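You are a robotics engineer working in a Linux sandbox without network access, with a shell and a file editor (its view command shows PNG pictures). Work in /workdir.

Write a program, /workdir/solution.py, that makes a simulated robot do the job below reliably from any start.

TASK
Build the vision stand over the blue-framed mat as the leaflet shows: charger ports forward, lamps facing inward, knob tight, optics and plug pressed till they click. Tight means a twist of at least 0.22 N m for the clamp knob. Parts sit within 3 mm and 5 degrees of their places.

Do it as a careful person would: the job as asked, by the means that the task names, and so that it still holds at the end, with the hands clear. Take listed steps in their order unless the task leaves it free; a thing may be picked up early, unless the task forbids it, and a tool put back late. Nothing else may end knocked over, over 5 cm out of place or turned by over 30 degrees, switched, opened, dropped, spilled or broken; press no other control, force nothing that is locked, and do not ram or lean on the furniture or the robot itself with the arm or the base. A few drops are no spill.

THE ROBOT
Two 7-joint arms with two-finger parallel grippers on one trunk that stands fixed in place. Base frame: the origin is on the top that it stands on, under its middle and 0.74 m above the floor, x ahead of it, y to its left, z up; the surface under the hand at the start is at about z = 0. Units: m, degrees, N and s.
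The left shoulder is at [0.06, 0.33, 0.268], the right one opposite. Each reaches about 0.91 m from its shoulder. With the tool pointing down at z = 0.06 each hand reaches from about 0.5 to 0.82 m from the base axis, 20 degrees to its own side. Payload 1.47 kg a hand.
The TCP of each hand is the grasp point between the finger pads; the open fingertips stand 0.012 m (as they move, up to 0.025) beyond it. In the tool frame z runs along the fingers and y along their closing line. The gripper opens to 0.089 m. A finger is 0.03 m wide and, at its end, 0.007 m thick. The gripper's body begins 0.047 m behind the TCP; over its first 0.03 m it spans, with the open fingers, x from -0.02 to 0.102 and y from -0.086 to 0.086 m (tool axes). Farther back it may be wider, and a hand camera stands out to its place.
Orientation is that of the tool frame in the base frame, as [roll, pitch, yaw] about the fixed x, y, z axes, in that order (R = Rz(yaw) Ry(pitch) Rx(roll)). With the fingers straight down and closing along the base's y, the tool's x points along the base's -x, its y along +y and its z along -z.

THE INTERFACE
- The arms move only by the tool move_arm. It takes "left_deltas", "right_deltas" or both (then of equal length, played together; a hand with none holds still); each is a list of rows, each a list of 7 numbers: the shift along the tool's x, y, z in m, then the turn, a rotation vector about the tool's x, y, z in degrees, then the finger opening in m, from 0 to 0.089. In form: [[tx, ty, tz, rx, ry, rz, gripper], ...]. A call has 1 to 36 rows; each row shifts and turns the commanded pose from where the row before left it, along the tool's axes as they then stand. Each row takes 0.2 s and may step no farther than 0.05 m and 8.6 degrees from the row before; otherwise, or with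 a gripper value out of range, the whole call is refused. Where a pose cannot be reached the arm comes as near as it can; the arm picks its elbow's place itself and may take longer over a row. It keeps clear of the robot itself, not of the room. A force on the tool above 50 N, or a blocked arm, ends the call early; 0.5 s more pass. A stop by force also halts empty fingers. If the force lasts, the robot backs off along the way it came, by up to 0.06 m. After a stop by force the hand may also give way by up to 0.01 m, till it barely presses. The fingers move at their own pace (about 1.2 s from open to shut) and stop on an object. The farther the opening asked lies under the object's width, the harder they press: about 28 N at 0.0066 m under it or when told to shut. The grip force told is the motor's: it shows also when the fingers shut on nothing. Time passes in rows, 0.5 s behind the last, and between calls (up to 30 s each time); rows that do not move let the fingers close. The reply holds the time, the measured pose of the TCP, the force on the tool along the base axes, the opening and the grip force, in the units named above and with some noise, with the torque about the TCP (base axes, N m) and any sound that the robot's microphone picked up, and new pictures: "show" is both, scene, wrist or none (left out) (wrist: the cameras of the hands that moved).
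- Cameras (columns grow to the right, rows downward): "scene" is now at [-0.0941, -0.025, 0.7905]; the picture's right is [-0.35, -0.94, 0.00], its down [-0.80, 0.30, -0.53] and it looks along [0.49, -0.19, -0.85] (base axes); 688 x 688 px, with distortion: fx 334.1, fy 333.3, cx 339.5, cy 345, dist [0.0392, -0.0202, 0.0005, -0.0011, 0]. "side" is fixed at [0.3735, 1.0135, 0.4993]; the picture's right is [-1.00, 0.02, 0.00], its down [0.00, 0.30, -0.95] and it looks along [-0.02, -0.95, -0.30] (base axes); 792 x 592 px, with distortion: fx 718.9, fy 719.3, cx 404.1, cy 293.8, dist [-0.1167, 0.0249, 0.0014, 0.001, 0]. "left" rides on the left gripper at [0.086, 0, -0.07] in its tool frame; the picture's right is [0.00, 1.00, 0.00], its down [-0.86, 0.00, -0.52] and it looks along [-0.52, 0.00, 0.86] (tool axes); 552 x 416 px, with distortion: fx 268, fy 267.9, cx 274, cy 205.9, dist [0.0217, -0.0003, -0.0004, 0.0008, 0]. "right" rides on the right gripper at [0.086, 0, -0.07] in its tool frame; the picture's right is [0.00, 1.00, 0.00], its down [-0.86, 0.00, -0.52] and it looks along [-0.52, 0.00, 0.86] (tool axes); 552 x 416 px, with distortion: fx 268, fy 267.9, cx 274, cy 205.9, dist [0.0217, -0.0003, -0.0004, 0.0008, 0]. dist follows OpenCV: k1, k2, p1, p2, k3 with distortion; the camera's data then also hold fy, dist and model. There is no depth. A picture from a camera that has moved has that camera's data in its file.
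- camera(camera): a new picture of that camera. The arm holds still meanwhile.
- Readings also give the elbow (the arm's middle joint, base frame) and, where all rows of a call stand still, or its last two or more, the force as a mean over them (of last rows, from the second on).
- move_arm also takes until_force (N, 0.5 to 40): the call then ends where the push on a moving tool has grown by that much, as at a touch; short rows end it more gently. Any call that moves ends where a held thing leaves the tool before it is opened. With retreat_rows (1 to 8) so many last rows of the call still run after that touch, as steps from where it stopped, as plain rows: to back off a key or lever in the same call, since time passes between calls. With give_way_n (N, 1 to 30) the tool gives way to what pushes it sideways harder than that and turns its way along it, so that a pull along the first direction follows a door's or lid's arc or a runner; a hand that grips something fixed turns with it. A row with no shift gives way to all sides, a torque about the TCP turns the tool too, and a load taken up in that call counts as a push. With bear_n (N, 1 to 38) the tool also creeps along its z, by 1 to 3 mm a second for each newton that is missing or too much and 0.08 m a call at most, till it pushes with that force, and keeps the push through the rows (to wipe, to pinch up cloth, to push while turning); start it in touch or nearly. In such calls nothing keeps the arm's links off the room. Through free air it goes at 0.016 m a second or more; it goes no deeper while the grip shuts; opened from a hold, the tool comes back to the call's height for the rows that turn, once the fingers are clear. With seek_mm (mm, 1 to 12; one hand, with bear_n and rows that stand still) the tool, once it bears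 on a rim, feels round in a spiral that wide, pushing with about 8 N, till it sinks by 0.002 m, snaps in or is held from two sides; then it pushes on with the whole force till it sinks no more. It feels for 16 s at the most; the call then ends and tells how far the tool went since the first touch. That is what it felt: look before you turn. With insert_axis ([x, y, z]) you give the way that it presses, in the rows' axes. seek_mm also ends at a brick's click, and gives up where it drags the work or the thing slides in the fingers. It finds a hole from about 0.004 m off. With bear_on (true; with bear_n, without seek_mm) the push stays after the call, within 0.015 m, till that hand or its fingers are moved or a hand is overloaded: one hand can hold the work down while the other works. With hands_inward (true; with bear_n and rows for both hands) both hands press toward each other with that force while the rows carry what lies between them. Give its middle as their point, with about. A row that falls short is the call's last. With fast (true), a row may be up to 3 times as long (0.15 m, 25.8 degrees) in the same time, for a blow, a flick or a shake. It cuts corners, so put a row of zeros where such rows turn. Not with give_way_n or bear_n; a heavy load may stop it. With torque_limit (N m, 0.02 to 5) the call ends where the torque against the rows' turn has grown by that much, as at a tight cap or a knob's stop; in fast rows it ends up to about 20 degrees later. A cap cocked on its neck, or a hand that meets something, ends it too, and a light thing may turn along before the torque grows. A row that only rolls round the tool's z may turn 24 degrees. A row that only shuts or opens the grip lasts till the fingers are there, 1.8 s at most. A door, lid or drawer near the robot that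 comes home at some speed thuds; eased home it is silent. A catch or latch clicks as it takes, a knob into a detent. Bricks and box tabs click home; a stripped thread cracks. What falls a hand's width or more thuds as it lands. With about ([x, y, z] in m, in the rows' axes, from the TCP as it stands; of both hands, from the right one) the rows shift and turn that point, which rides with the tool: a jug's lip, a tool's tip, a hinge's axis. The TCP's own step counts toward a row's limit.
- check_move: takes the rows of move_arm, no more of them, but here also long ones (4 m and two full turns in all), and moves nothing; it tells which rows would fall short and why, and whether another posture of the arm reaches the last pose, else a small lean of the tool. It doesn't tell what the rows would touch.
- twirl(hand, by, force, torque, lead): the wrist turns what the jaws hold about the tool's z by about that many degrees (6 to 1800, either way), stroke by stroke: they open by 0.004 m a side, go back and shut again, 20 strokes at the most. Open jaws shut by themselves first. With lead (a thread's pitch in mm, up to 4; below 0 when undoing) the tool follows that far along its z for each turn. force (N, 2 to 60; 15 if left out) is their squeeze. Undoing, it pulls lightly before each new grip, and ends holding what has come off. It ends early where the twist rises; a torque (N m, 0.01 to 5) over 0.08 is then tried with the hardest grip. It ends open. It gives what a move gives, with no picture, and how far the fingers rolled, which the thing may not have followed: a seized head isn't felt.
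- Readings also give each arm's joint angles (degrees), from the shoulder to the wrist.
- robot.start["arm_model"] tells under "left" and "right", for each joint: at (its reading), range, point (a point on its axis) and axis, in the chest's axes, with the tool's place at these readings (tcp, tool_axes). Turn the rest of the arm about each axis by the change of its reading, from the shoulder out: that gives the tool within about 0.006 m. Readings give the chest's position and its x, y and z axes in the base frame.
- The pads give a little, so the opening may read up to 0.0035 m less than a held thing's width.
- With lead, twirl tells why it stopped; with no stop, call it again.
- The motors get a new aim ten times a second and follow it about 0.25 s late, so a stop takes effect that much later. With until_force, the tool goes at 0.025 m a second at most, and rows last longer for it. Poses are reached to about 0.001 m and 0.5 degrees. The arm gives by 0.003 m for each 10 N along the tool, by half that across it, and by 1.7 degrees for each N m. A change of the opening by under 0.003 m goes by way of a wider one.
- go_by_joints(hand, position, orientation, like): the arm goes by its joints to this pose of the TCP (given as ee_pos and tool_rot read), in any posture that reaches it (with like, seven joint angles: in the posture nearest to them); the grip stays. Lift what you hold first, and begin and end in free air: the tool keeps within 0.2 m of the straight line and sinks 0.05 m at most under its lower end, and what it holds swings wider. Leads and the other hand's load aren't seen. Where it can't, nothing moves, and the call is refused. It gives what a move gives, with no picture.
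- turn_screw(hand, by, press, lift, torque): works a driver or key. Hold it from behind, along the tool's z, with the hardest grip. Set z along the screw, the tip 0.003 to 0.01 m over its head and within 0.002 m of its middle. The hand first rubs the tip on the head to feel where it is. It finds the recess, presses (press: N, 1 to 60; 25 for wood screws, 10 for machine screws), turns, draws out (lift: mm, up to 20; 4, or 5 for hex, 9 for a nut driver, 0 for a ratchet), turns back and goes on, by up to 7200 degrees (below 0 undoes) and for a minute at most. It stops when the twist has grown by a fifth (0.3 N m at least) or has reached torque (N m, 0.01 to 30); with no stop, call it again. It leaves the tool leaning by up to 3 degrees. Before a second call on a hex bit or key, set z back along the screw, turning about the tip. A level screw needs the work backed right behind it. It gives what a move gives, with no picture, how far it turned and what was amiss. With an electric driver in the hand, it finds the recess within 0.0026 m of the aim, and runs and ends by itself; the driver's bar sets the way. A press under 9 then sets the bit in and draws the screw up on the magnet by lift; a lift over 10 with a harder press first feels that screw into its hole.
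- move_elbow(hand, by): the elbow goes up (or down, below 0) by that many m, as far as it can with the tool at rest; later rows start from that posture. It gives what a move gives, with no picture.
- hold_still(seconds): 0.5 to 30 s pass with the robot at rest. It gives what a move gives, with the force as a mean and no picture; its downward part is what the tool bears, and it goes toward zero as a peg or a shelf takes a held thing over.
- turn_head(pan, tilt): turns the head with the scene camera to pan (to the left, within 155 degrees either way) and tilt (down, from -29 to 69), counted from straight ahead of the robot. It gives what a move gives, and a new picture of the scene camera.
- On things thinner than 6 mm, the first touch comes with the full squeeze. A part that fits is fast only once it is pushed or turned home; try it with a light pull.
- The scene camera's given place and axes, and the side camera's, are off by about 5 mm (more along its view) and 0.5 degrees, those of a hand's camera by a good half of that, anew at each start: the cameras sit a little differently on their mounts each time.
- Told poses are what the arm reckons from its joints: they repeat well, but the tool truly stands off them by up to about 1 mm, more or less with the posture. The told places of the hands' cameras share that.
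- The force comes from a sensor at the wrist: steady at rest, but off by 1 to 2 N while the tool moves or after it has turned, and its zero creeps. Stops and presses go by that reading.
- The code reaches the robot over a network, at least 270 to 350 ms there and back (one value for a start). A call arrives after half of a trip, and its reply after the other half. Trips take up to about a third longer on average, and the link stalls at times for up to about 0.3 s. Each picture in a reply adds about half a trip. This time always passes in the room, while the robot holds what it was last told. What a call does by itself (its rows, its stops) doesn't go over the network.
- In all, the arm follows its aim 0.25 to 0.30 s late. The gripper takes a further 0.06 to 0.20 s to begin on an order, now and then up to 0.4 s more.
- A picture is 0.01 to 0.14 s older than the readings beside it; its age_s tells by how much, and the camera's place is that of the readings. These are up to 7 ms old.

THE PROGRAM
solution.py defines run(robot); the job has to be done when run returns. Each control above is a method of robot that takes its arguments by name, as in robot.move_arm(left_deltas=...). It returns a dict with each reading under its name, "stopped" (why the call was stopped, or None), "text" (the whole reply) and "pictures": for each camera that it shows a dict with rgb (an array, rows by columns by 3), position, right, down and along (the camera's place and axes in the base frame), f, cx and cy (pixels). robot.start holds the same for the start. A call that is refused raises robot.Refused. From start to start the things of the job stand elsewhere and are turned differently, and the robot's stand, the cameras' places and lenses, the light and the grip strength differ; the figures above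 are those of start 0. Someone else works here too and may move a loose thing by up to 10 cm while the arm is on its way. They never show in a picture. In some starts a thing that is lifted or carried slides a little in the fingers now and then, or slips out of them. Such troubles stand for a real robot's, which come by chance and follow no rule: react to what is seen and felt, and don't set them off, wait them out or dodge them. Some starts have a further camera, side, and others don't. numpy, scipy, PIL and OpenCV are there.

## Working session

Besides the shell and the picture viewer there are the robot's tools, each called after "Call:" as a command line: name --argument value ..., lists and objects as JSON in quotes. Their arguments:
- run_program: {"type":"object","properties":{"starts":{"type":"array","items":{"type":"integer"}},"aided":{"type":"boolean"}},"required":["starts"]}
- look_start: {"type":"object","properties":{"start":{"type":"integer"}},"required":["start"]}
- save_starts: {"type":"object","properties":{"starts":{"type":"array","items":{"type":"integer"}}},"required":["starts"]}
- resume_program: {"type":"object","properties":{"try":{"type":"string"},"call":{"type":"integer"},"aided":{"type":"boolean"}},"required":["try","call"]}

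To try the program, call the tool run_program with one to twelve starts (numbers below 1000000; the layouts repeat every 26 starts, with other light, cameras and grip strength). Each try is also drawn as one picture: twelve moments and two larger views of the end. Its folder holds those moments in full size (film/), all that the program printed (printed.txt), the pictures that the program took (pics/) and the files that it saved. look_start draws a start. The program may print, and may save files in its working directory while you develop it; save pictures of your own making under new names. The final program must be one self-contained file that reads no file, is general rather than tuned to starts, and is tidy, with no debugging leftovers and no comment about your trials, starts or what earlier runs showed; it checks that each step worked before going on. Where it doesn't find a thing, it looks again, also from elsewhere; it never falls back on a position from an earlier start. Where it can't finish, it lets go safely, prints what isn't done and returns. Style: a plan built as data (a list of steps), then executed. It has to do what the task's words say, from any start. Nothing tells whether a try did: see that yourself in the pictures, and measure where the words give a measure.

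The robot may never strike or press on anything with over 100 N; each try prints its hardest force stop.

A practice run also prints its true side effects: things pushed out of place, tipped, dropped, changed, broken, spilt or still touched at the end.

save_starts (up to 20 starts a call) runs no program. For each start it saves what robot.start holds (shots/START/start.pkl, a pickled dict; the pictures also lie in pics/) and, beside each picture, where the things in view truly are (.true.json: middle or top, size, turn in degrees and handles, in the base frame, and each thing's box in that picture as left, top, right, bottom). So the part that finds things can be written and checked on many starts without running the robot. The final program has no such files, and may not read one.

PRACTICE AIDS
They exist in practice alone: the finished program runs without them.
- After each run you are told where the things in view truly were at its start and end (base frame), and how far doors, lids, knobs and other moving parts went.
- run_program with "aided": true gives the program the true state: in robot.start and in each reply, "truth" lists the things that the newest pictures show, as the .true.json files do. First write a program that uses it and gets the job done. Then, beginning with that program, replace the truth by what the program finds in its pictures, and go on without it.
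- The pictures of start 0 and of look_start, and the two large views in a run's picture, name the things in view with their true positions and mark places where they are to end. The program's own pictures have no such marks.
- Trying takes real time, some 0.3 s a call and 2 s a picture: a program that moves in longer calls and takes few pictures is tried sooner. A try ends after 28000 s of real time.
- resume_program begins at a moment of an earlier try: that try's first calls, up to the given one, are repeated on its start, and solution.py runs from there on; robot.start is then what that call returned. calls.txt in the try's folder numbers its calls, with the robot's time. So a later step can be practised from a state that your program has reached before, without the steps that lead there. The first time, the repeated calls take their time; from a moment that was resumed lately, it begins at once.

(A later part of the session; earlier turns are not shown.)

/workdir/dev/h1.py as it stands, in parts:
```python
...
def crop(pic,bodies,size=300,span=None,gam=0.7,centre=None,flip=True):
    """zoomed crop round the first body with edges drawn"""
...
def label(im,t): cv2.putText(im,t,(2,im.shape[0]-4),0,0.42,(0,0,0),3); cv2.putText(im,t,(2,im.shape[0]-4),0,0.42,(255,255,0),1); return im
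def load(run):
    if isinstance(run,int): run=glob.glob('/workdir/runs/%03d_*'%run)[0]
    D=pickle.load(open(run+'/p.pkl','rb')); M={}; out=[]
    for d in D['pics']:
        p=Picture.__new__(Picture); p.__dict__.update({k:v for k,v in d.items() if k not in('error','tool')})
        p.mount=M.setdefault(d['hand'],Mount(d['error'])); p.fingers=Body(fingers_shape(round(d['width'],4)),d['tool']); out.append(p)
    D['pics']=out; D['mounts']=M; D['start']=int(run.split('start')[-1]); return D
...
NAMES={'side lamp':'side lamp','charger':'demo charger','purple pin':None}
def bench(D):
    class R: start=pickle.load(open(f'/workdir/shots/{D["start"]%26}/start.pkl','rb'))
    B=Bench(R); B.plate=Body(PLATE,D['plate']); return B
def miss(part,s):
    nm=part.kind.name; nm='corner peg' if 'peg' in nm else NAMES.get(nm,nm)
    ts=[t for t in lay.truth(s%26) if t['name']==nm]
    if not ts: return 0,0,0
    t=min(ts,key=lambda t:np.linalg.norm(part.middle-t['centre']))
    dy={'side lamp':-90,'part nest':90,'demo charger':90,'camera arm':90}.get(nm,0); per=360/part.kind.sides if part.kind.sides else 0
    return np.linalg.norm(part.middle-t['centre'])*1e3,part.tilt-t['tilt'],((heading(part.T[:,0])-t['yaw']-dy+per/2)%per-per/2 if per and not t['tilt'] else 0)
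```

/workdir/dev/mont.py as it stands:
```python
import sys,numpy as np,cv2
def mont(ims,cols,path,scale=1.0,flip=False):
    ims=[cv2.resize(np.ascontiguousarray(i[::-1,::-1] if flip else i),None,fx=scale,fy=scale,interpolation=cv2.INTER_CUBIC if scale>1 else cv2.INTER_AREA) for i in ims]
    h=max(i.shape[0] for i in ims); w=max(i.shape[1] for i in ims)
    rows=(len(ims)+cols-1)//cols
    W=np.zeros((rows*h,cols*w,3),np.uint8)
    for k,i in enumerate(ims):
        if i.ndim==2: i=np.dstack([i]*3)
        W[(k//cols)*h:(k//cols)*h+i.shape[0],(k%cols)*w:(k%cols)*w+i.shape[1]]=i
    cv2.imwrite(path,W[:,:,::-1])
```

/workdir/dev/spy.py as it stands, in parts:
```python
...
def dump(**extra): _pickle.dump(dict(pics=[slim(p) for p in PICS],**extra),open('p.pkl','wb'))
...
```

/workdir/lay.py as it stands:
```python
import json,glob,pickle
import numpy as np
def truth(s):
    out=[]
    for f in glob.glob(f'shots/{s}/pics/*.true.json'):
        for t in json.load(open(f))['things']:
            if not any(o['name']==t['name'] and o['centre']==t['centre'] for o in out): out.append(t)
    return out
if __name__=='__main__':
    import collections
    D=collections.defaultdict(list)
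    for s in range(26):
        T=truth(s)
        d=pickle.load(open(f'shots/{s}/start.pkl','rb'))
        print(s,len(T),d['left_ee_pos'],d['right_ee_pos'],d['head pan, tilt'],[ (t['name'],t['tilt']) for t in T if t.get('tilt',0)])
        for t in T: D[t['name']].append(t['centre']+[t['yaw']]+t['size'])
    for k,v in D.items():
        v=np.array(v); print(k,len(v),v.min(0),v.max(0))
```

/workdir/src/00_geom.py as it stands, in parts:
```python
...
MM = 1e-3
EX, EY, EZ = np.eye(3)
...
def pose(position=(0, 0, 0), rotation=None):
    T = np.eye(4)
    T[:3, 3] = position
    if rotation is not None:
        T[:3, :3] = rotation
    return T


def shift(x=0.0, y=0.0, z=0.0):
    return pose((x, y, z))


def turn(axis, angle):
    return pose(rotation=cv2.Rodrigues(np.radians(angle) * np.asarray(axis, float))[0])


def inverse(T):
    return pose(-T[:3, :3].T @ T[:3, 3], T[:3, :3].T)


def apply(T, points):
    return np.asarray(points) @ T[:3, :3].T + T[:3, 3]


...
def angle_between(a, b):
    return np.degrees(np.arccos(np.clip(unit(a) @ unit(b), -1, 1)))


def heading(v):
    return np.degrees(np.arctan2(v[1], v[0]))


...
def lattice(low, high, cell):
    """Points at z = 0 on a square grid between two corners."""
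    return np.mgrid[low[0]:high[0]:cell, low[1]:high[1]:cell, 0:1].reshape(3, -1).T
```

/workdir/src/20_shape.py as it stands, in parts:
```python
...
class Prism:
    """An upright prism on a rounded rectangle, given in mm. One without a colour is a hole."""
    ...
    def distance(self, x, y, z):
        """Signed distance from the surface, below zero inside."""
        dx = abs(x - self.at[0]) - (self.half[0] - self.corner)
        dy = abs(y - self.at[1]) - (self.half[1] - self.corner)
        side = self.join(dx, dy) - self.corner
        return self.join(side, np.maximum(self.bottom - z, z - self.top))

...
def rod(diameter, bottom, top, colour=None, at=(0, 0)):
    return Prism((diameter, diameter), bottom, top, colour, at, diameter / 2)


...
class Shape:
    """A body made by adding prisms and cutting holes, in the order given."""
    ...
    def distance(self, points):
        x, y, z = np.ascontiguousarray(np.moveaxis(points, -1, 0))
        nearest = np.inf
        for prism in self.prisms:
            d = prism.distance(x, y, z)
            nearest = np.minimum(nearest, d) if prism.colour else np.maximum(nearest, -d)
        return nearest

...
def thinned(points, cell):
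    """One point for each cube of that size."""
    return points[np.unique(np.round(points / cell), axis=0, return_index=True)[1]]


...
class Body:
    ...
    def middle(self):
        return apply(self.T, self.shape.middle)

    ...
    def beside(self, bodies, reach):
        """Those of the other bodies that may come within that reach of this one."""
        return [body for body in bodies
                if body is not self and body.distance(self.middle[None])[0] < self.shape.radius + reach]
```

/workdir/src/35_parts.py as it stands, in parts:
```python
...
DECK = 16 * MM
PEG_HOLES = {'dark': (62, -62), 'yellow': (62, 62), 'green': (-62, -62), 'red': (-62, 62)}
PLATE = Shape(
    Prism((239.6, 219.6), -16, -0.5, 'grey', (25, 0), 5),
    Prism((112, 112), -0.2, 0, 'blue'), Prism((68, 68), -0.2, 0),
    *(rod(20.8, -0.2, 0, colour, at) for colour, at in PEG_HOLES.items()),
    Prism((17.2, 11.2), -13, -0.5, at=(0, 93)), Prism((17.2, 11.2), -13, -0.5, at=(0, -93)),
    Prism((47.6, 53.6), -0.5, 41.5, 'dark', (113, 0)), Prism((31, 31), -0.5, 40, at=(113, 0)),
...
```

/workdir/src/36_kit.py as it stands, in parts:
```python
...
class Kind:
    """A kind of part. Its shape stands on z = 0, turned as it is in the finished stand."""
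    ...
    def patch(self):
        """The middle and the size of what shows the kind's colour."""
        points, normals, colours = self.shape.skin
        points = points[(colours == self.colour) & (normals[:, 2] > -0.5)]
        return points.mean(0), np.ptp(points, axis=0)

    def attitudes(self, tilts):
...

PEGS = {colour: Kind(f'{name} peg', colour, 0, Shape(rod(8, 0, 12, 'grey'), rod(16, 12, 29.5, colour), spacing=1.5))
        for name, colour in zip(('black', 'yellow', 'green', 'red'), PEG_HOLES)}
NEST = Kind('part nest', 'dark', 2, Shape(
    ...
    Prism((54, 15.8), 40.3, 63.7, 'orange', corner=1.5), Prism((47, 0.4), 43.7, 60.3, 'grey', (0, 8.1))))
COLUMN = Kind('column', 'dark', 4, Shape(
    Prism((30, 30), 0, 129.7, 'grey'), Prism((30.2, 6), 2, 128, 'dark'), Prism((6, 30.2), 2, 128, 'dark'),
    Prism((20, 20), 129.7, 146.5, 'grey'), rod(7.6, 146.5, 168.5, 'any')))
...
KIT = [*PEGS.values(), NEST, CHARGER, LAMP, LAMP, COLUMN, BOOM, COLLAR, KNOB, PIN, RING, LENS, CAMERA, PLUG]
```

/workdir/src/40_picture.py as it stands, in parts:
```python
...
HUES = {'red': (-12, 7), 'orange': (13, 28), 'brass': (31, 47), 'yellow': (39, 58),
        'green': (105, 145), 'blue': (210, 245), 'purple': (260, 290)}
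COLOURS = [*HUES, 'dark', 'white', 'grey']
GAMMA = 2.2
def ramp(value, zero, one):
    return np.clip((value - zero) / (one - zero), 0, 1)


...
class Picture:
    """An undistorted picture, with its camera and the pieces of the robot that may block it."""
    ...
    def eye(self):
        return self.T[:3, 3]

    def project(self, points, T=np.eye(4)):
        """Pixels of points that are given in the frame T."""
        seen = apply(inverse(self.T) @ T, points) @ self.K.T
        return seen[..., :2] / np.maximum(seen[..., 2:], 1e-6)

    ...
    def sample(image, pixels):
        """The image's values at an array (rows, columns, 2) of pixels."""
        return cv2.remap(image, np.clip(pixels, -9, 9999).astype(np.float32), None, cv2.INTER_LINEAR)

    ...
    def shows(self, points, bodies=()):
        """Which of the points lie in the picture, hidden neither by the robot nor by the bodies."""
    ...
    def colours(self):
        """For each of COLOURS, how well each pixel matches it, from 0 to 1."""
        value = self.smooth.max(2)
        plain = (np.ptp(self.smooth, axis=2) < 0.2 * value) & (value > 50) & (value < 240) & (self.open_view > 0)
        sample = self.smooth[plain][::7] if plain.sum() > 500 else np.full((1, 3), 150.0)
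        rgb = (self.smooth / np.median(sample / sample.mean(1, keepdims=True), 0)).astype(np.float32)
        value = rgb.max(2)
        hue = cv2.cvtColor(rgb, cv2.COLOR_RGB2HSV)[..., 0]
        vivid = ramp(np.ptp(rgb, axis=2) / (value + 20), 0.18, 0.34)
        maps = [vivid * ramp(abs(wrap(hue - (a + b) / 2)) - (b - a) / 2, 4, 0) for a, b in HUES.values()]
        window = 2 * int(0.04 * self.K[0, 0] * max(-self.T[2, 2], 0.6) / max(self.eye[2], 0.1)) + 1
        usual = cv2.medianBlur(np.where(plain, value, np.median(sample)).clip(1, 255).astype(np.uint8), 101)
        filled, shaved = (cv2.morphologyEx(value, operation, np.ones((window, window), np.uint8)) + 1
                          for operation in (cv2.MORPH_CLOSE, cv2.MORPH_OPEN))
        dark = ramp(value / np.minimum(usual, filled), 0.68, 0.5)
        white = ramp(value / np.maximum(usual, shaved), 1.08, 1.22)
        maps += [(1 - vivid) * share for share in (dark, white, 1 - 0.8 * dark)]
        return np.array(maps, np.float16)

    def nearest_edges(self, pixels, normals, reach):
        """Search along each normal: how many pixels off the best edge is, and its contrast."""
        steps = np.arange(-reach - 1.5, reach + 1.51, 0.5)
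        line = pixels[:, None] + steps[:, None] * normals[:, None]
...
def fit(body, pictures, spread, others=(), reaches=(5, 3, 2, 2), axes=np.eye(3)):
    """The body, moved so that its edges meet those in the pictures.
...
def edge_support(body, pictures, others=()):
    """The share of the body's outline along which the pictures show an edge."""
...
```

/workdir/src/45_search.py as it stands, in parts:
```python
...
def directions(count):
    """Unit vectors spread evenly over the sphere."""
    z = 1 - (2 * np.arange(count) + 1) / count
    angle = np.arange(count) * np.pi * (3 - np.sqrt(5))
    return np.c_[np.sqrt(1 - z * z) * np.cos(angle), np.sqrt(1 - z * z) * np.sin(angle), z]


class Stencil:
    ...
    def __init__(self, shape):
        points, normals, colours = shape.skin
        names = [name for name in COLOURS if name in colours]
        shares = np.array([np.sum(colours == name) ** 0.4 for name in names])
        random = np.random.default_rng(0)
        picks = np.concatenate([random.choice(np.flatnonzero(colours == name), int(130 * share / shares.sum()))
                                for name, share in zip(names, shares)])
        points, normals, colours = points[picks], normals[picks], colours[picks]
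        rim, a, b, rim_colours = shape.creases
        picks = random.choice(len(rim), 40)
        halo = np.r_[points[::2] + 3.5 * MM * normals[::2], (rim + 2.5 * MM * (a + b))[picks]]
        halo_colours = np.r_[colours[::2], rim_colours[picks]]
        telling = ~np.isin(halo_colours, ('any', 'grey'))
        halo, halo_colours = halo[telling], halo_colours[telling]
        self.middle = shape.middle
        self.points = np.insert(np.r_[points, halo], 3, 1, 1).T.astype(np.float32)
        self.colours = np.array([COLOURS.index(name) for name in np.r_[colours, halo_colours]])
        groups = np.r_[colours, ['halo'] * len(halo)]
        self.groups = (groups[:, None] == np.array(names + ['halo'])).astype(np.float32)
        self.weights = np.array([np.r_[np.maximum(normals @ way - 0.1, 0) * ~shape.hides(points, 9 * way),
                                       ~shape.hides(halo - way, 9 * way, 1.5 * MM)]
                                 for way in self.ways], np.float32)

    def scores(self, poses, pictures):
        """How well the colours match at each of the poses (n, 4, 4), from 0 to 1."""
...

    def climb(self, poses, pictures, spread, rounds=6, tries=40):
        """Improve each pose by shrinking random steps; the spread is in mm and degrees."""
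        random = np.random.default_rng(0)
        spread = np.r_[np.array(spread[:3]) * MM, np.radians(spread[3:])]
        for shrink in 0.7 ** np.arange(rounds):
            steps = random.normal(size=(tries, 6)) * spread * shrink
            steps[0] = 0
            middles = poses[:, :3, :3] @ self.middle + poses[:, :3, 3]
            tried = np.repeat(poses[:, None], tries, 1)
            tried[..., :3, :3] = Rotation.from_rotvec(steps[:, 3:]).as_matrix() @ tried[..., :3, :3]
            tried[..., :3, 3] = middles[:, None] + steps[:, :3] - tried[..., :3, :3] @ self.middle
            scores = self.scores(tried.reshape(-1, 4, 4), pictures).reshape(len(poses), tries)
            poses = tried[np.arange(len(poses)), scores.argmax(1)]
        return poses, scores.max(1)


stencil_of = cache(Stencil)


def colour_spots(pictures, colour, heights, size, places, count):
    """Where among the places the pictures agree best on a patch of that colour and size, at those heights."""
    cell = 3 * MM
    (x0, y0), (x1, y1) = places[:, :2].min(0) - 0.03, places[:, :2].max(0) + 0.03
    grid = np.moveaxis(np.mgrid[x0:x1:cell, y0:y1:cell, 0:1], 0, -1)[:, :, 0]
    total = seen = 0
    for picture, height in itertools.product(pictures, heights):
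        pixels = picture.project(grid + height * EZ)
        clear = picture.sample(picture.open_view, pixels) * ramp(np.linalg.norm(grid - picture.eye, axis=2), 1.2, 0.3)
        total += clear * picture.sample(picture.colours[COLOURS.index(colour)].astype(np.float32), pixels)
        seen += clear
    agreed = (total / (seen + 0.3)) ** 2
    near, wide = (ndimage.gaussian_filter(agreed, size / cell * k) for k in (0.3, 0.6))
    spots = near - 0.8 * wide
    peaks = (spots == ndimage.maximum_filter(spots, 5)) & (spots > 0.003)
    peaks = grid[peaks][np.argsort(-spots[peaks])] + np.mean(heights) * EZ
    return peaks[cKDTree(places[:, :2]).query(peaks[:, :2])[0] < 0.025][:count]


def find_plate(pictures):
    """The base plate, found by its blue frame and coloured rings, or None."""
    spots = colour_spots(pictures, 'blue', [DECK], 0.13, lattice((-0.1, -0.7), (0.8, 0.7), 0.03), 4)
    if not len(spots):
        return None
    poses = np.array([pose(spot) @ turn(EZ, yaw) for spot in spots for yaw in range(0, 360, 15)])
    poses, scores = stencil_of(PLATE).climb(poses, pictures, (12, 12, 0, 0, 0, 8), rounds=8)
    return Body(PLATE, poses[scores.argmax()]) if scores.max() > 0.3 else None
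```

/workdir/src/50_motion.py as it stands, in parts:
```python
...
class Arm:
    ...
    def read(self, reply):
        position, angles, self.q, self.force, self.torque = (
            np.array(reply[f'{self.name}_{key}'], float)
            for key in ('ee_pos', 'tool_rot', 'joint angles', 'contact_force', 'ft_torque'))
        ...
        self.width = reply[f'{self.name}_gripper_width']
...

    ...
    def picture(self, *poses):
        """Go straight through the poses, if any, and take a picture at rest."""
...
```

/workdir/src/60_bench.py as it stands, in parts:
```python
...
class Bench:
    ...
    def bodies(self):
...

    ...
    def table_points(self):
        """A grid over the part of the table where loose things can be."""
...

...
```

View /workdir/pics/a.png

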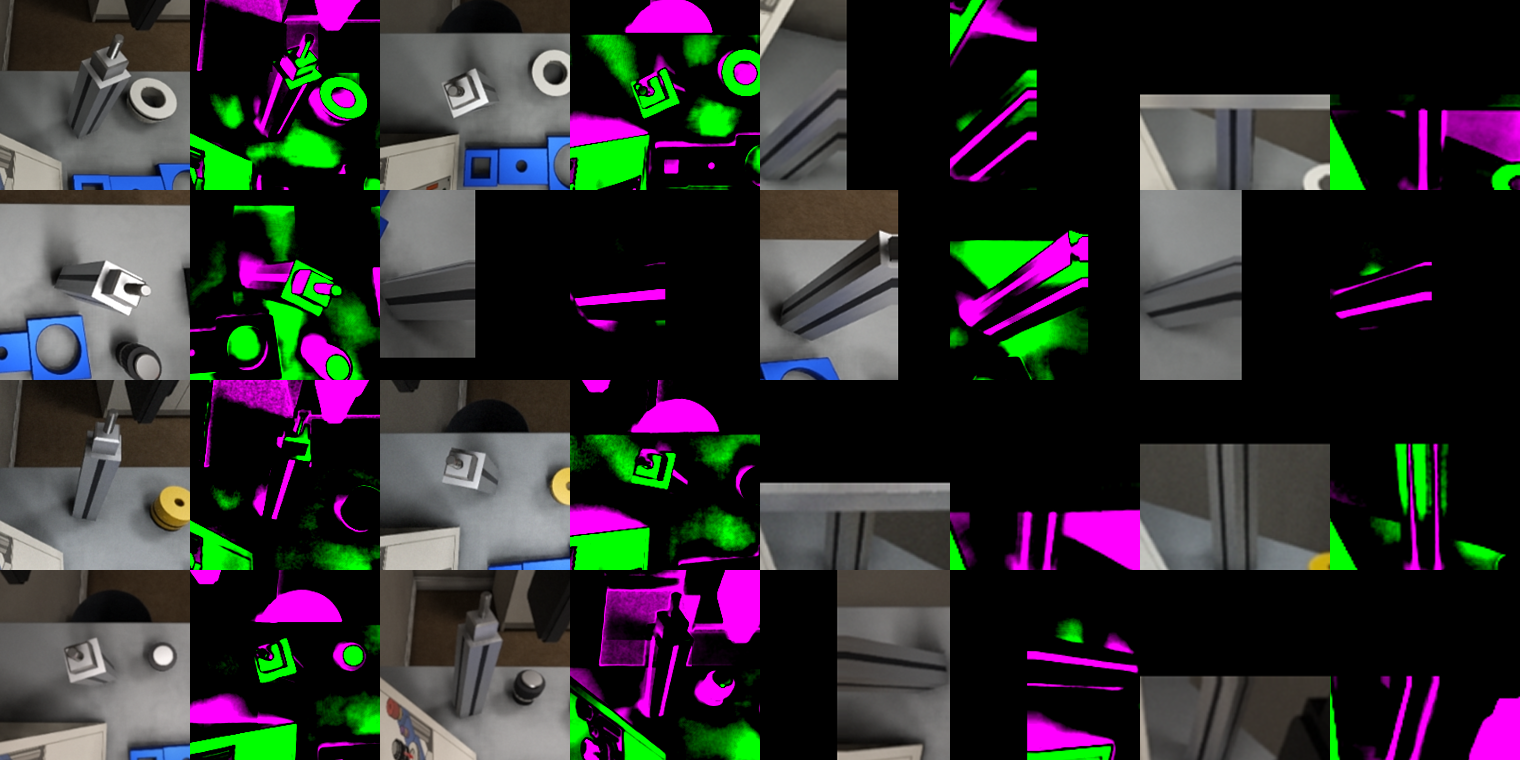

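```bash
cd /workdir && python3 - <<'E'
import re
s=open('src/40_picture.py').read()
s=s.replace("COLOURS = [*HUES, 'dark', 'white', 'grey']","COLOURS = [*HUES, 'dark', 'white', 'grey', 'line']")
old=s[s.index("        window = 2 * int"):s.index("        return np.array(maps, np.float16)")]
new='''        usual = cv2.medianBlur(np.where(plain, value, np.median(sample)).clip(1, 255).astype(np.uint8), 101)

        def around(operation, reach):
            window = 2 * int(reach * self.K[0, 0] * max(-self.T[2, 2], 0.6) / max(self.eye[2], 0.1)) + 1
            return cv2.morphologyEx(value, operation, np.ones((window, window), np.uint8)) + 1

        dark = ramp(value / np.minimum(usual, around(cv2.MORPH_CLOSE, 0.04)), 0.68, 0.5)
        white = ramp(value / np.maximum(usual, around(cv2.MORPH_OPEN, 0.04)), 1.08, 1.22)
        line = ramp(value / around(cv2.MORPH_CLOSE, 0.008), 0.85, 0.7)
        maps += [(1 - vivid) * share for share in (dark, white, 1 - 0.8 * dark, line)]
'''
s=s.replace(old,new); open('src/40_picture.py','w').write(s)
s=open('src/36_kit.py').read()
s=s.replace("Kind('column', 'dark'","Kind('column', 'line'").replace("Prism((30.2, 6), 2, 128, 'dark'), Prism((6, 30.2), 2, 128, 'dark')","Prism((30.2, 6), 2, 128, 'line'), Prism((6, 30.2), 2, 128, 'line')")
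open('src/36_kit.py','w').write(s)
s=open('src/45_search.py').read()
s=s.replace("def colour_spots(pictures, colour, heights, size, places, count):","def colour_spots(pictures, colour, heights, size, places):").replace("< 0.025][:count]","< 0.025]").replace("(0.8, 0.7), 0.03), 4)","(0.8, 0.7), 0.03))[:4]")
open('src/45_search.py','w').write(s)
E
cat > src/46_find.py <<'E'
@dataclass(eq=False)
class Part(Body):
    """A part as it was seen, and how well the pictures bore it out."""
    kind: Kind
    rating: float = 1.0

    @property
    def tilt(self):
        return angle_between(self.T[:3, 2], EZ)

    def at(self, T):
        return Part(self.shape, T, self.kind, self.rating)

    def collides(self, bodies):
        return any(np.mean(a.distance(b.cloud) < MM) > 0.3
                   for body in self.beside(bodies, 0) for a, b in ((self, body), (body, self)))

    def hover(self, bodies):
        """How far the part would drop till it met the table or one of the bodies; below zero if sunk in."""
        points = self.cloud
        drops = np.arange(-5 * MM, points[:, 2].min(), 0.5 * MM)
        met = np.zeros(len(drops), bool)
        for body in self.beside(bodies, 0.01):
            met |= np.mean(body.distance(points - drops[:, None, None] * EZ) < 0, 1) > 0.01
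        return drops[met][0] if met.any() and not met[0] else points[:, 2].min()


def best_views(points, pictures, others, count=5):
    """The nearest pictures that show most of the points."""
    points = points[::len(points) // 25 + 1]
    nearest = sorted(pictures, key=lambda picture: np.linalg.norm(picture.eye - points.mean(0)))
    return list(itertools.islice((p for p in nearest if p.shows(points, others).mean() > 0.4), count))


def rated(part, pictures, others):
    colour = stencil_of(part.shape).scores(part.T[None], pictures)[0]
    edges = edge_support(part, pictures, others)
    rests = ramp(abs(part.hover(others)), 6 * MM, 2 * MM)
    part = Part(part.shape, part.T, part.kind, np.sqrt(colour) * edges * rests)
    part.info = (round(colour, 2), round(edges, 2), len(pictures))
    return part


def levelled(part, others):
    """The part set upright where it is, on the table or on what is under it."""
    part = part.at(pose(part.middle) @ turn(EZ, heading(part.T[:, 0])) @ pose(-part.shape.middle))
    return part.at(shift(z=-part.hover(others)) @ part.T)


def settle(part, pictures, others):
    """The part's pose made exact by the edges in the pictures that show it best."""
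    pictures = best_views(part.cloud, pictures, others)
    if len(pictures) < 2:
        return Part(part.shape, part.T, part.kind, 0.0)
    others = part.beside(others, 0.12)
    if part.tilt < 1:
        return rated(part.at(fit(levelled(part, others), pictures, (3, 3, 0.3, 0, 0, 8), others).T), pictures, others)
    return rated(part.at(fit(part, pictures, (3, 3, 3, 12, 12, 12), others).T), pictures, others)


def sightings(kind, pictures, places, others, upright):
    """The best guesses at where a part of this kind stands upright, or lies in some other way."""
    stencil, (middle, size) = stencil_of(kind.shape), kind.patch
    reach = 2 * MM + size.max() / 10
    if upright:
        levels = [middle[2] + size[2] * (np.linspace(-0.4, 0.4, 6) if size[2] > 0.05 else np.zeros(1))]
        offsets, spread = lattice((-reach, -reach), (reach + MM, reach + MM), reach / (1 + reach // 0.006)), (0, 0, 8)
    else:
        levels = [[size.min() / 2 + lift] for lift in (0, 0.014, 0.028)]
        offsets, spread = np.zeros((1, 3)), (14, 14, 14)
    attitudes = kind.attitudes([0] if upright else [45, 90, 135, 180]) @ pose(-middle)
    spots = [colour_spots(pictures, kind.colour, heights, np.sqrt(size[0] * size[1]), places) for heights in levels]
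    spots = np.vstack([some[np.all([body.distance(some) > 2 * MM for body in others], 0)][:8] for some in spots])
    guesses = []
    for spot in thinned(spots, 0.012):
        if near := best_views(spot + 4 * MM * directions(9), pictures, others):
            poses = np.vstack([pose(spot + offset) @ attitudes for offset in offsets])
            poses = poses[np.argsort(-stencil.scores(poses, near))[:2 if upright else 4]]
            guesses += zip(*stencil.climb(poses, near, (3, 3, 4, *spread), rounds=7, tries=30))
    found = []
    for T, score in sorted(guesses, key=lambda guess: -guess[1]):
        part = Part(kind.shape, T, kind)
        twins = sum(np.linalg.norm(part.middle - other.middle) < 0.01 for other in found)
        if score > 0.08 and len(found) < 8 and twins < (1 if upright else 3) and not part.collides(others):
            found.append(settle(part, pictures, others))
    return found


def find_parts(kinds, pictures, places, others):
    """The parts of these kinds that the pictures show at the places, apart from the other bodies."""
    def choose(guesses, least):
        chosen = []
        for part in sorted(guesses, key=lambda part: -part.rating * (1 if part.tilt < 1 else 0.85)):
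            wanted = kinds.count(part.kind) > sum(other.kind is part.kind for other in chosen)
            if wanted and part.rating > least and not part.collides(chosen):
                chosen.append(part)
        return chosen

    guesses = [part for kind in set(kinds) for part in sightings(kind, pictures, places, others, True)]
    sure = choose(guesses, 0.68)
    for kind in set(kinds):
        if kinds.count(kind) > sum(part.kind is kind for part in sure):
            guesses += sightings(kind, pictures, places, others + sure, True)
            guesses += sightings(kind, pictures, places, others + sure, False)
    return choose(guesses, 0.2)


E
cat > dev/t_find.py <<'E'
exec(open('dev/h1.py').read())
for s in sys.argv[1:]:
    D=load(f'runs/013_start{s}' if s!='2' else 'runs/012_start2'); B=bench(D); P=B.table_points(); O=B.bodies(); t0=time.time()
    F=find_parts(KIT,D['pics'],P,O); out=[]
    pickle.dump([(p.kind.name,p.T,p.rating) for p in F],open(f'/tmp/found{s}.pkl','wb'))
    for k in dict.fromkeys(KIT):
        f=[p for p in F if p.kind is k]
        if len(f)<KIT.count(k): out.append(k.name.upper()+' MISSING')
        for p in f:
            m=miss(p,int(s))
            if m[0]>3.5 or abs(m[1])>8 or abs(m[2])>4 or p.rating<0.45: out.append('%s %.2f(%.2f,%.2f,%d) %.0f/%.0f/%.0f'%(k.name,p.rating,*p.info,*m))
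    print(s,'%.0fs'%(time.time()-t0),*out,sep=' | ',flush=True)
E
(python3 dev/t_find.py 0 5 6 > /tmp/o1 2>&1 &  python3 dev/t_find.py 1 7 9 > /tmp/o2 2>&1; wait); cat /tmp/o1 /tmp/o2
```

```text
0 | 48s | column 0.49(0.85,0.53,5) 3/0/12 | camera arm 0.37(0.72,0.44,5) 2/0/-4 | lens 0.41(0.49,0.62,5) 3/16/0
5 | 63s | green peg 0.55(0.84,0.61,5) 15/-2/0 | part nest 0.79(0.93,0.82,5) 2/179/0 | charger 0.62(0.83,0.68,5) 2/0/-178 | side lamp 0.40(0.56,0.54,5) 2/0/-1 | camera arm 0.33(0.81,0.37,5) 6/0/-1 | ring light 0.48(0.61,0.61,5) 4/12/0 | RADIO PLUG MISSING
6 | 49s | green peg 0.33(0.82,0.44,5) 19/22/0 | RING LIGHT MISSING
1 | 62s | black peg 0.33(0.71,0.39,5) 166/-23/0 | part nest 0.68(0.75,0.79,5) 2/179/-0 | charger 0.64(0.82,0.71,5) 1/0/90
7 | 58s | yellow peg 0.57(0.77,0.66,5) 64/0/0 | charger 0.57(0.76,0.66,5) 2/0/-89 | side lamp 0.30(0.52,0.54,5) 7/2/0 | RING LIGHT MISSING | radio plug 0.22(0.26,0.44,5) 159/0/0
9 | 49s | yellow peg 0.59(0.82,0.65,5) 54/0/0 | green peg 0.59(0.63,0.75,5) 154/0/0 | ring light 0.21(0.39,0.34,2) 489/0/0 | radio plug 0.44(0.54,0.59,5) 154/0/0
```

```bash
cd /workdir && cat > dev/t_c3.py <<'E'
exec(open('dev/h1.py').read())
ims=[]; K={k.name:k for k in KIT}
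for a in sys.argv[1:]:
    s,nm,*idx=a.split(':'); s=int(s); k=[v for n,v in K.items() if nm in n][-1 if nm=='camera' else 0]
    D=load(f'runs/013_start{s}' if s!=2 else 'runs/012_start2'); B=bench(D)
    ts=[t for t in lay.truth(s) if t['name']==('corner peg' if 'peg' in k.name else NAMES.get(k.name,k.name))]
    F=pickle.load(open(f'/tmp/found{s}.pkl','rb'))
    ts=sorted(ts,key=lambda t:-min(np.linalg.norm(apply(T,K[n].shape.middle)-t['centre']) for n,T,r in F)); t=ts[int(idx[0]) if idx else 0]
    c=np.array(t['centre']); ps=best_views(c+0.008*directions(9),D['pics'],B.bodies(),5); print(s,nm,len(ps),t['centre'],t['tilt'],t['yaw'])
    for up in (True,False):
        g=[p for p in sightings(k,D['pics'],B.table_points(),B.bodies(),up) if np.linalg.norm(p.middle-c)<0.02]
        print('   ',up,['%.2f %s %s t%.0f h%.1f'%(p.rating,'%.2f,%.2f,%d'%getattr(p,'info',(0,0,0)),(p.middle-c)*1e3,p.tilt,p.hover(B.bodies())*1e3) for p in g])
    for p in (ps+ps[-1:]*5)[:5]:
        ims.append(crop(p,[],130,span=k.shape.radius*1.6,centre=c,gam=1))
        q=Picture.__new__(Picture); q.__dict__.update(p.__dict__); q.rgb=np.dstack([(p.colours[COLOURS.index(c)]*255).astype(np.uint8) for c in ('dark',k.colour,'dark')]); q.rgb[...,2]=100*(1-p.open_view)
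        ims.append(crop(q,[],130,span=k.shape.radius*1.6,centre=c,gam=1))
cv2.imwrite('pics/a.png',np.vstack([np.hstack(ims[i:i+10]) for i in range(0,len(ims),10)])[...,::-1])
E
python3 dev/t_c3.py 6:ring 7:ring 9:ring 5:green 6:green 1:black 7:yellow 7:plug 9:plug
```

```text
6 ring 5 [0.278, -0.428, 0.014] 0 -65.0
    True []
    False []
7 ring 5 [0.195, -0.389, 0.014] 0 166.0
    True []
    False []
9 ring 5 [0.328, -0.316, 0.014] 0 28.0
    True []
    False []
5 green 5 [0.258, 0.074, 0.008] 90 -1.0
    True ['0.27 0.33,0.46,5 [-2.5  -4.32  6.66] t0 h-0.1', '0.27 0.35,0.46,5 [-2.49 -4.39  6.66] t0 h-0.1']
    False ['0.55 0.84,0.61,5 [ -1.06 -15.09   0.05] t88 h-0.1', '0.00 0.85,0.68,5 [ -0.77 -11.67  -3.26] t55 h-6.9', '0.00 0.68,0.48,5 [-6.62 -1.74 -9.85] t45 h-15.1', '0.00 0.82,0.57,5 [ -0.92  -7.89 -10.38] t16 h-17.6', '0.43 0.80,0.49,5 [-6.8  -4.11  0.31] t88 h0.2', '0.32 0.80,0.36,5 [ -9.28 -10.32   5.09] t104 h1.8', '0.53 0.80,0.60,5 [ -0.92 -15.27   0.67] t89 h0.7']
6 green 5 [0.401, -0.028, 0.008] 90 179.0
    True ['0.21 0.26,0.41,5 [3.2  6.6  6.84] t0 h0.1', '0.19 0.33,0.34,5 [-0.39  6.71  6.71] t0 h-0.0']
    False ['0.02 0.85,0.57,5 [ 0.2  15.52 -3.86] t63 h-5.8', '0.13 0.86,0.56,5 [ 0.19 15.53 -3.4 ] t66 h-5.0', '0.32 0.84,0.45,5 [-0.13 18.42  1.88] t111 h-2.9', '0.33 0.82,0.44,5 [-0.41 18.44  2.21] t112 h-2.7', '0.27 0.83,0.41,5 [ 0.16 18.66  2.86] t118 h-3.1']
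1 black 5 [0.399, -0.18, 0.008] 90 24.0
    True []
    False []
7 yellow 5 [0.415, 0.224, 0.015] 0 163.0
    True ['0.56 0.67,0.69,5 [ 0.43 -0.01 -0.25] t0 h0.0']
    False ['0.00 0.82,0.40,5 [ 1.87 -5.74  3.81] t74 h10.5']
7 plug 5 [0.295, 0.161, 0.023] 0 130.0
    True []
    False ['0.00 0.80,0.25,5 [-4.94  7.88 13.33] t121 h9.0', '0.00 0.81,0.27,5 [-7.02  6.81  8.2 ] t104 h7.5', '0.00 0.81,0.31,5 [-9.29  1.25 10.35] t106 h9.5']
9 plug 5 [0.226, 0.08, 0.018] 0 -134.0
    True ['0.51 0.50,0.72,5 [-0.53  1.94 -0.4 ] t0 h0.1']
    False ['0.00 0.66,0.33,5 [ 1.61 11.87 11.74] t128 h9.0', '0.00 0.72,0.35,5 [ 0.78 12.4  10.53] t119 h7.5', '0.00 0.76,0.31,5 [-5.49  9.83 10.83] t105 h9.0', '0.00 0.76,0.36,5 [-7.56  7.76  8.88] t85 h6.5']
```

View /workdir/pics/a.png

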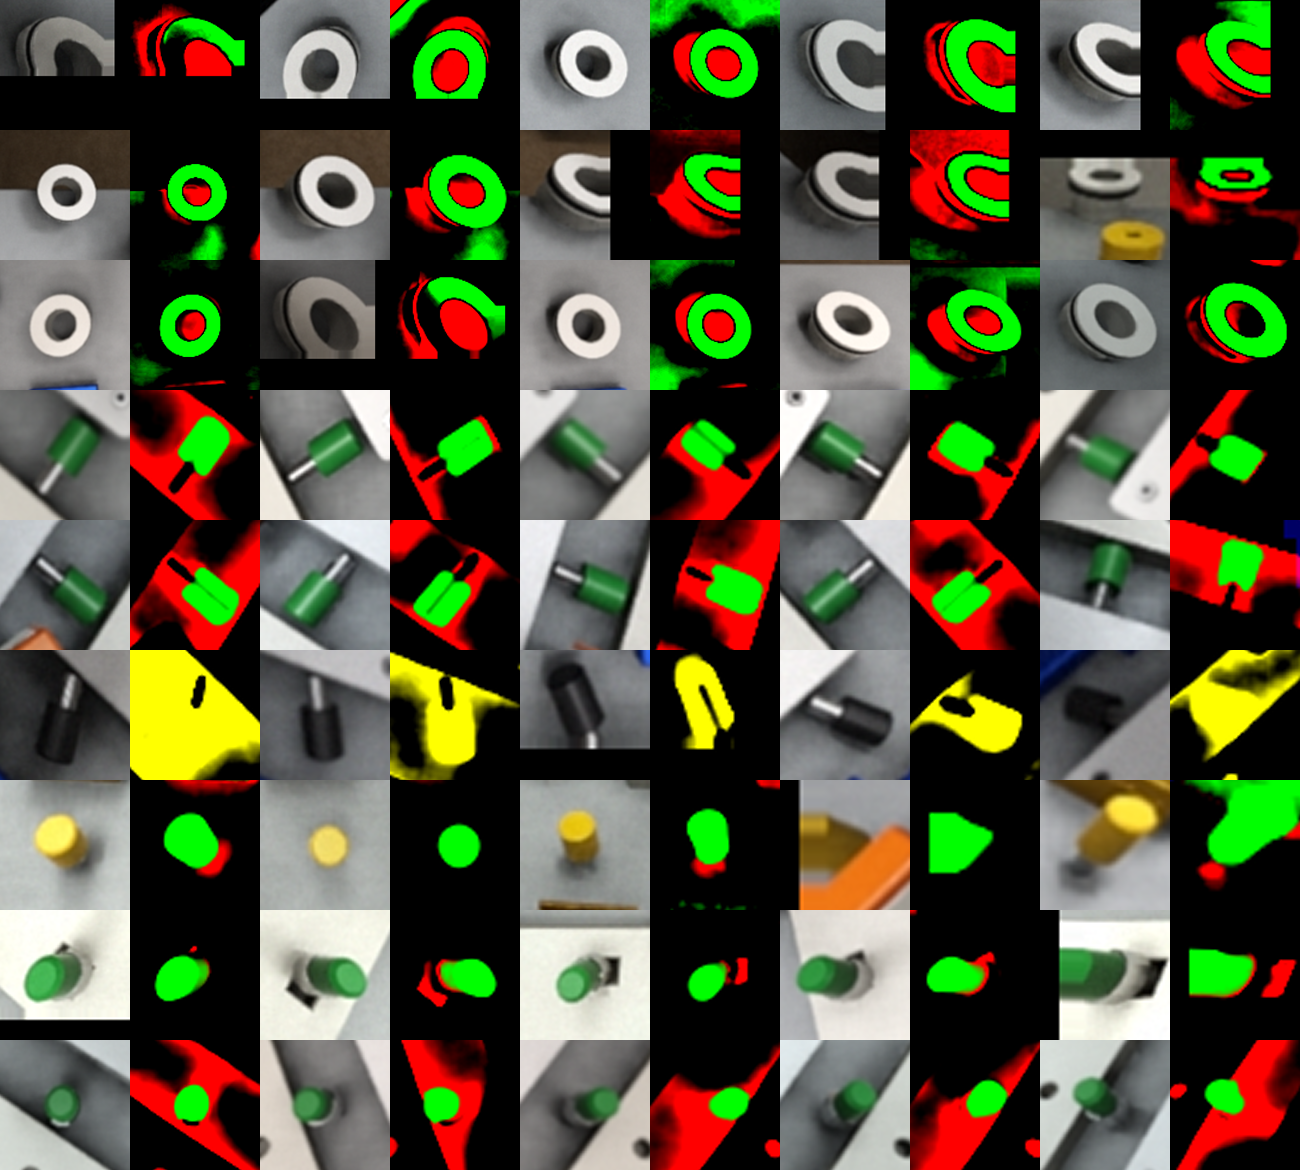

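```bash
cd /workdir && python3 - <<'E'
s=open('src/40_picture.py').read()
s=s.replace("'grey', 'line']","'grey', 'line', 'black']")
s=s.replace("        maps += [(1 - vivid) * share for share in (dark, white, 1 - 0.8 * dark, line)]",
"        black = dark * ramp(value / around(cv2.MORPH_CLOSE, 0.015), 0.75, 0.55)\n        maps += [(1 - vivid) * share for share in (dark, white, 1 - 0.8 * dark, line, black)]")
open('src/40_picture.py','w').write(s)
s=open('src/35_parts.py').read()
s=s.replace("{'dark': (62, -62)","{'black': (62, -62)")
open('src/35_parts.py','w').write(s)
s=open('src/36_kit.py').read()
s=s.replace('''PEGS = {colour: Kind(f'{name} peg', colour, 0, Shape(rod(8, 0, 12, 'grey'), rod(16, 12, 29.5, colour), spacing=1.5))
        for name, colour in zip(('black', 'yellow', 'green', 'red'), PEG_HOLES)}''','''PEGS = {colour: Kind(f'{colour} peg', colour, 0, Shape(rod(8, 0, 12, 'grey'), rod(16, 12, 29.5, colour), spacing=1.5))
        for colour in PEG_HOLES}''')
s=s.replace('''        """The middle and the size of what shows the kind's colour."""
        points, normals, colours = self.shape.skin
        points = points[(colours == self.colour) & (normals[:, 2] > -0.5)]
        return points.mean(0), np.ptp(points, axis=0)
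''','''        """The points that show the kind's colour."""
        points, normals, colours = self.shape.skin
        return points[(colours == self.colour) & (normals[:, 2] > -0.5)]
''')
open('src/36_kit.py','w').write(s)
s=open('src/45_search.py').read()
old=s[s.index("def colour_spots"):s.index("def find_plate")]
new='''def colour_spots(pictures, colour, heights, pattern, places):
    """Where among the places the pictures agree best on that pattern of points in that colour, at those heights."""
    cell = 3 * MM
    (x0, y0), (x1, y1) = places[:, :2].min(0) - 0.06, places[:, :2].max(0) + 0.06
    grid = np.moveaxis(np.mgrid[x0:x1:cell, y0:y1:cell, 0:1], 0, -1)[:, :, 0]
    total = seen = 0
    for picture, height in itertools.product(pictures, heights):
        pixels = picture.project(grid + height * EZ)
        clear = picture.sample(picture.open_view, pixels) * ramp(np.linalg.norm(grid - picture.eye, axis=2), 1.2, 0.3)
        total += clear * picture.sample(picture.colours[COLOURS.index(colour)].astype(np.float32), pixels)
        seen += clear
    blur = 1 + 0.7 * pattern[:, :2].std() / cell
    bins = (np.arange(-int(6 * blur), int(6 * blur) + 2) - 0.5) * cell
    kernel = ndimage.gaussian_filter(np.histogram2d(*pattern[:, :2].T, bins)[0], 0.7)
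    kernel -= 0.9 * ndimage.gaussian_filter(kernel, blur)
    spots = cv2.filter2D((total / (seen + 0.3)) ** 2, -1, kernel / kernel.clip(0).sum())
    peaks = (spots == ndimage.maximum_filter(spots, 5)) & (spots > 0.01)
    peaks = grid[peaks][np.argsort(-spots[peaks])] + np.mean(heights) * EZ
    return peaks[cKDTree(places[:, :2]).query(peaks[:, :2])[0] < 0.025]


'''
s=s.replace(old,new)
s=s.replace('''    spots = colour_spots(pictures, 'blue', [DECK], 0.13, lattice((-0.1, -0.7), (0.8, 0.7), 0.03))[:4]''','''    points, _, colours = PLATE.skin
    spots = colour_spots(pictures, 'blue', [DECK], points[colours == 'blue'], lattice((0, -0.7), (0.8, 0.7), 0.03))[:4]''')
old=s[s.index("    def climb"):s.index("stencil_of = ")]
new='''    def standing(self, poses, heights):
        """The poses, raised or lowered till the shape's lowest point is at these heights."""
        poses = poses.copy()
        poses[..., 2, 3] += heights - self.lowest(poses)
        return poses

    def lowest(self, poses):
        return poses[..., 2, 3] + (poses[..., 2, :3] @ self.rim.T).min(-1)

    def climb(self, poses, pictures, spread, rounds=6, tries=40):
        """Improve each pose by shrinking random steps; the spread is in mm and degrees."""
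        random = np.random.default_rng(0)
        spread = np.r_[np.array(spread[:3]) * MM, np.radians(spread[3:])]
        for shrink in 0.7 ** np.arange(rounds):
            steps = random.normal(size=(tries, 6)) * spread * shrink
            steps[0] = 0
            middles = poses[:, :3, :3] @ self.middle + poses[:, :3, 3]
            tried = np.repeat(poses[:, None], tries, 1)
            tried[..., :3, :3] = Rotation.from_rotvec(steps[:, 3:]).as_matrix() @ tried[..., :3, :3]
            tried[..., :3, 3] = middles[:, None] + steps[:, :3] - tried[..., :3, :3] @ self.middle
            tried = self.standing(tried, self.lowest(poses)[:, None] + steps[:, 2])
            scores = self.scores(tried.reshape(-1, 4, 4), pictures).reshape(len(poses), tries)
            poses = tried[np.arange(len(poses)), scores.argmax(1)]
        return poses, scores.max(1)


'''
s=s.replace(old,new)
s=s.replace("        self.middle = shape.middle\n","        self.middle, self.rim = points[colours != 'grey'].mean(0), thinned(rim, 4 * MM)\n")
open('src/45_search.py','w').write(s)
s=open('src/46_find.py').read()
old=s[s.index("    def hover"):s.index("def best_views")]
new='''    def hover(self, bodies):
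        """How far the part would drop till it met the table or one of the bodies; below zero if sunk in."""
        points = self.cloud
        drops = np.arange(-5 * MM, points[:, 2].min(), 0.5 * MM)
        met = np.zeros(len(drops), bool)
        for body in self.beside(bodies, 0.01):
            met |= np.mean(body.distance(points - drops[:, None, None] * EZ) < 0, 1) > 0.01
        return drops[met][0] * (not met[0]) if met.any() else points[:, 2].min()


'''
s=s.replace(old,new)
old=s[s.index("def sightings"):s.index("def find_parts")]
new='''def sightings(kind, pictures, places, others, upright):
    """The best guesses at where a part of this kind stands upright, or lies in some other way."""
    stencil, middle, size = stencil_of(kind.shape), kind.patch.mean(0), np.ptp(kind.patch, axis=0)
    attitudes = kind.attitudes([0] if upright else [60, 90, 120, 180]) @ pose(-middle)
    pattern = np.vstack([apply(T, kind.patch[::len(attitudes)]) for T in attitudes])
    reach = 2 * MM + size.max() / 10
    offsets = lattice((-reach, -reach), (reach + MM, reach + MM), reach / (1 + reach // 0.006)) if upright else [0]
    spots = []
    for support in (0, DECK):
        heights = support + (middle[2] if upright else size.min() / 2)
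        heights = heights + size[2] * (np.linspace(-0.4, 0.4, 6) if upright and size[2] > 0.05 else np.zeros(1))
        some = colour_spots(pictures, kind.colour, heights, pattern, places)
        spots.extend(some[np.all([body.distance(some) > 2 * MM for body in others], 0)][:8])
    guesses = []
    for spot in thinned(np.reshape(spots, (-1, 3)), 0.012):
        if near := best_views(spot + 4 * MM * directions(9), pictures, others):
            poses = np.vstack([stencil.standing(pose(spot + offset) @ attitudes, support)
                               for offset in offsets for support in (0, DECK)])
            poses = poses[np.argsort(-stencil.scores(poses, near))[:2 if upright else 4]]
            guesses += zip(*stencil.climb(poses, near, (3, 3, 2.5, 0, 0, 8) if upright else (3, 3, 1, 9, 9, 14), 7, 30))
    found = []
    for T, score in sorted(guesses, key=lambda guess: -guess[1]):
        part = Part(kind.shape, T, kind)
        twins = sum(np.linalg.norm(part.middle - other.middle) < 0.01 for other in found)
        if score > 0.08 and len(found) < 8 and twins < (1 if upright else 2) and not part.collides(others):
            found.append(settle(part, pictures, others))
    if not upright:
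        for part in sorted(found, key=lambda part: -part.rating)[:2]:
            about = pose(apply(part.T, middle))
            found += [settle(part.at(about @ turn(EZ, yaw) @ inverse(about) @ part.T), pictures, others)
                      for yaw in (90, 180, 270)]
    return found


'''
s=s.replace(old,new)
s=s.replace("""        return rated(part.at(fit(levelled(part, others), pictures, (3, 3, 0.3, 0, 0, 8), others).T), pictures, others)
""","""        part = part.at(fit(part, pictures, (4, 4, 4, 0, 0, 10), others, (7, 5, 4)).T)
        return rated(part.at(fit(levelled(part, others), pictures, (3, 3, 0.3, 0, 0, 8), others, (3, 2, 2)).T), pictures, others)
""").replace("else 0.85))","else 0.8))")
open('src/46_find.py','w').write(s)
E
(python3 dev/t_find.py 0 5 6 > /tmp/o1 2>&1 &  python3 dev/t_find.py 1 7 9 > /tmp/o2 2>&1; wait); cat /tmp/o1 /tmp/o2
```

```text
0 | 84s | lens 0.27(0.44,0.41,5) 7/0/0
5 | 84s | green peg 0.61(0.82,0.67,5) 12/-27/0 | part nest 0.79(0.93,0.82,5) 2/179/0 | charger 0.62(0.84,0.68,5) 2/0/-178 | side lamp 0.25(0.60,0.32,5) 7/32/0 | radio plug 0.33(0.51,0.47,5) 109/-12/0
6 | 78s | green peg 0.52(0.86,0.56,5) 16/-18/0
1 | 101s | black peg 0.47(0.56,0.63,5) 166/-90/0 | part nest 0.50(0.83,0.55,5) 2/0/89 | charger 0.64(0.82,0.71,5) 1/0/90 | clamp collar 0.41(0.45,0.61,5) 273/0/0
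7 | 77s | yellow peg 0.58(0.76,0.67,5) 64/0/0 | charger 0.54(0.73,0.63,5) 1/0/-89 | radio plug 0.35(0.72,0.41,5) 168/70/0
9 | 85s | yellow peg 0.57(0.79,0.64,5) 54/0/0 | green peg 0.55(0.54,0.75,5) 154/0/0 | radio plug 0.43(0.53,0.59,5) 154/0/0
```

```bash
cd /workdir && cat > dev/t_c4.py <<'E'
exec(open('dev/h1.py').read())
ims=[]; K={k.name:k for k in KIT}
for a in sys.argv[1:]:
    s,nm,*idx=a.split(':'); s=int(s); k=[v for n,v in K.items() if nm in n][-1 if nm=='camera' else 0]
    D=load(f'runs/013_start{s}' if s!=2 else 'runs/012_start2'); B=bench(D); O=B.bodies()
    ts=[t for t in lay.truth(s) if t['name']==('corner peg' if 'peg' in k.name else NAMES.get(k.name,k.name))]
    F=pickle.load(open(f'/tmp/found{s}.pkl','rb'))
    ts=sorted(ts,key=lambda t:-min(np.linalg.norm(apply(T,K[n].shape.middle)-t['centre']) for n,T,r in F)); t=ts[int(idx[0]) if idx else 0]
    c=np.array(t['centre'])
    g=[settle(Part(k.shape,pose(c)@A@pose(-k.shape.middle),k),D['pics'],O) for A in k.attitudes([t['tilt']])[::1 if not k.sides else 3]]
    p=max(g,key=lambda p:p.rating); f=max([Part(k.shape,T,k) for n,T,r in F if n==k.name],key=lambda p:miss(p,s)[0])
    print(a,'%.2f %s %s t%.0f h%.1f'%(p.rating,'%.2f,%.2f,%d'%getattr(p,'info',(0,0,0)),(p.middle-c)*1e3,p.tilt,p.hover(B.bodies())*1e3))
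    for b in (p,f):
        ps=best_views(b.cloud,D['pics'],O)
        ims+=[label(crop(q,[b],140,span=k.shape.radius*1.4,gam=.8),q.hand[0]) for q in (ps+ps[-1:]*5)[:5]]
cv2.imwrite('pics/a.png',np.vstack([np.hstack(ims[i:i+10]) for i in range(0,len(ims),10)])[...,::-1])
E
python3 dev/t_c4.py 0:lens 5:green 1:black 1:collar 7:yellow 7:plug 9:green
```

```text
0:lens 0.39 0.22,0.82,5 [ 0.03 -0.85  0.5 ] t0 h0.7
5:green 0.57 0.77,0.65,5 [-0.55  0.18 -1.18] t82 h-1.5
1:black 0.46 0.52,0.63,5 [ 0.01 -0.1  -0.42] t87 h-0.5
1:collar 0.66 0.61,0.85,5 [-0.73 -0.13  0.34] t0 h0.3
7:yellow 0.53 0.59,0.68,5 [ 0.42 -0.02 -0.24] t0 h0.0
7:plug 0.63 0.78,0.71,5 [0.15 0.08 0.01] t0 h-0.0
9:green 0.09 0.02,0.66,5 [-0.42  1.66 -0.19] t0 h0.1
```

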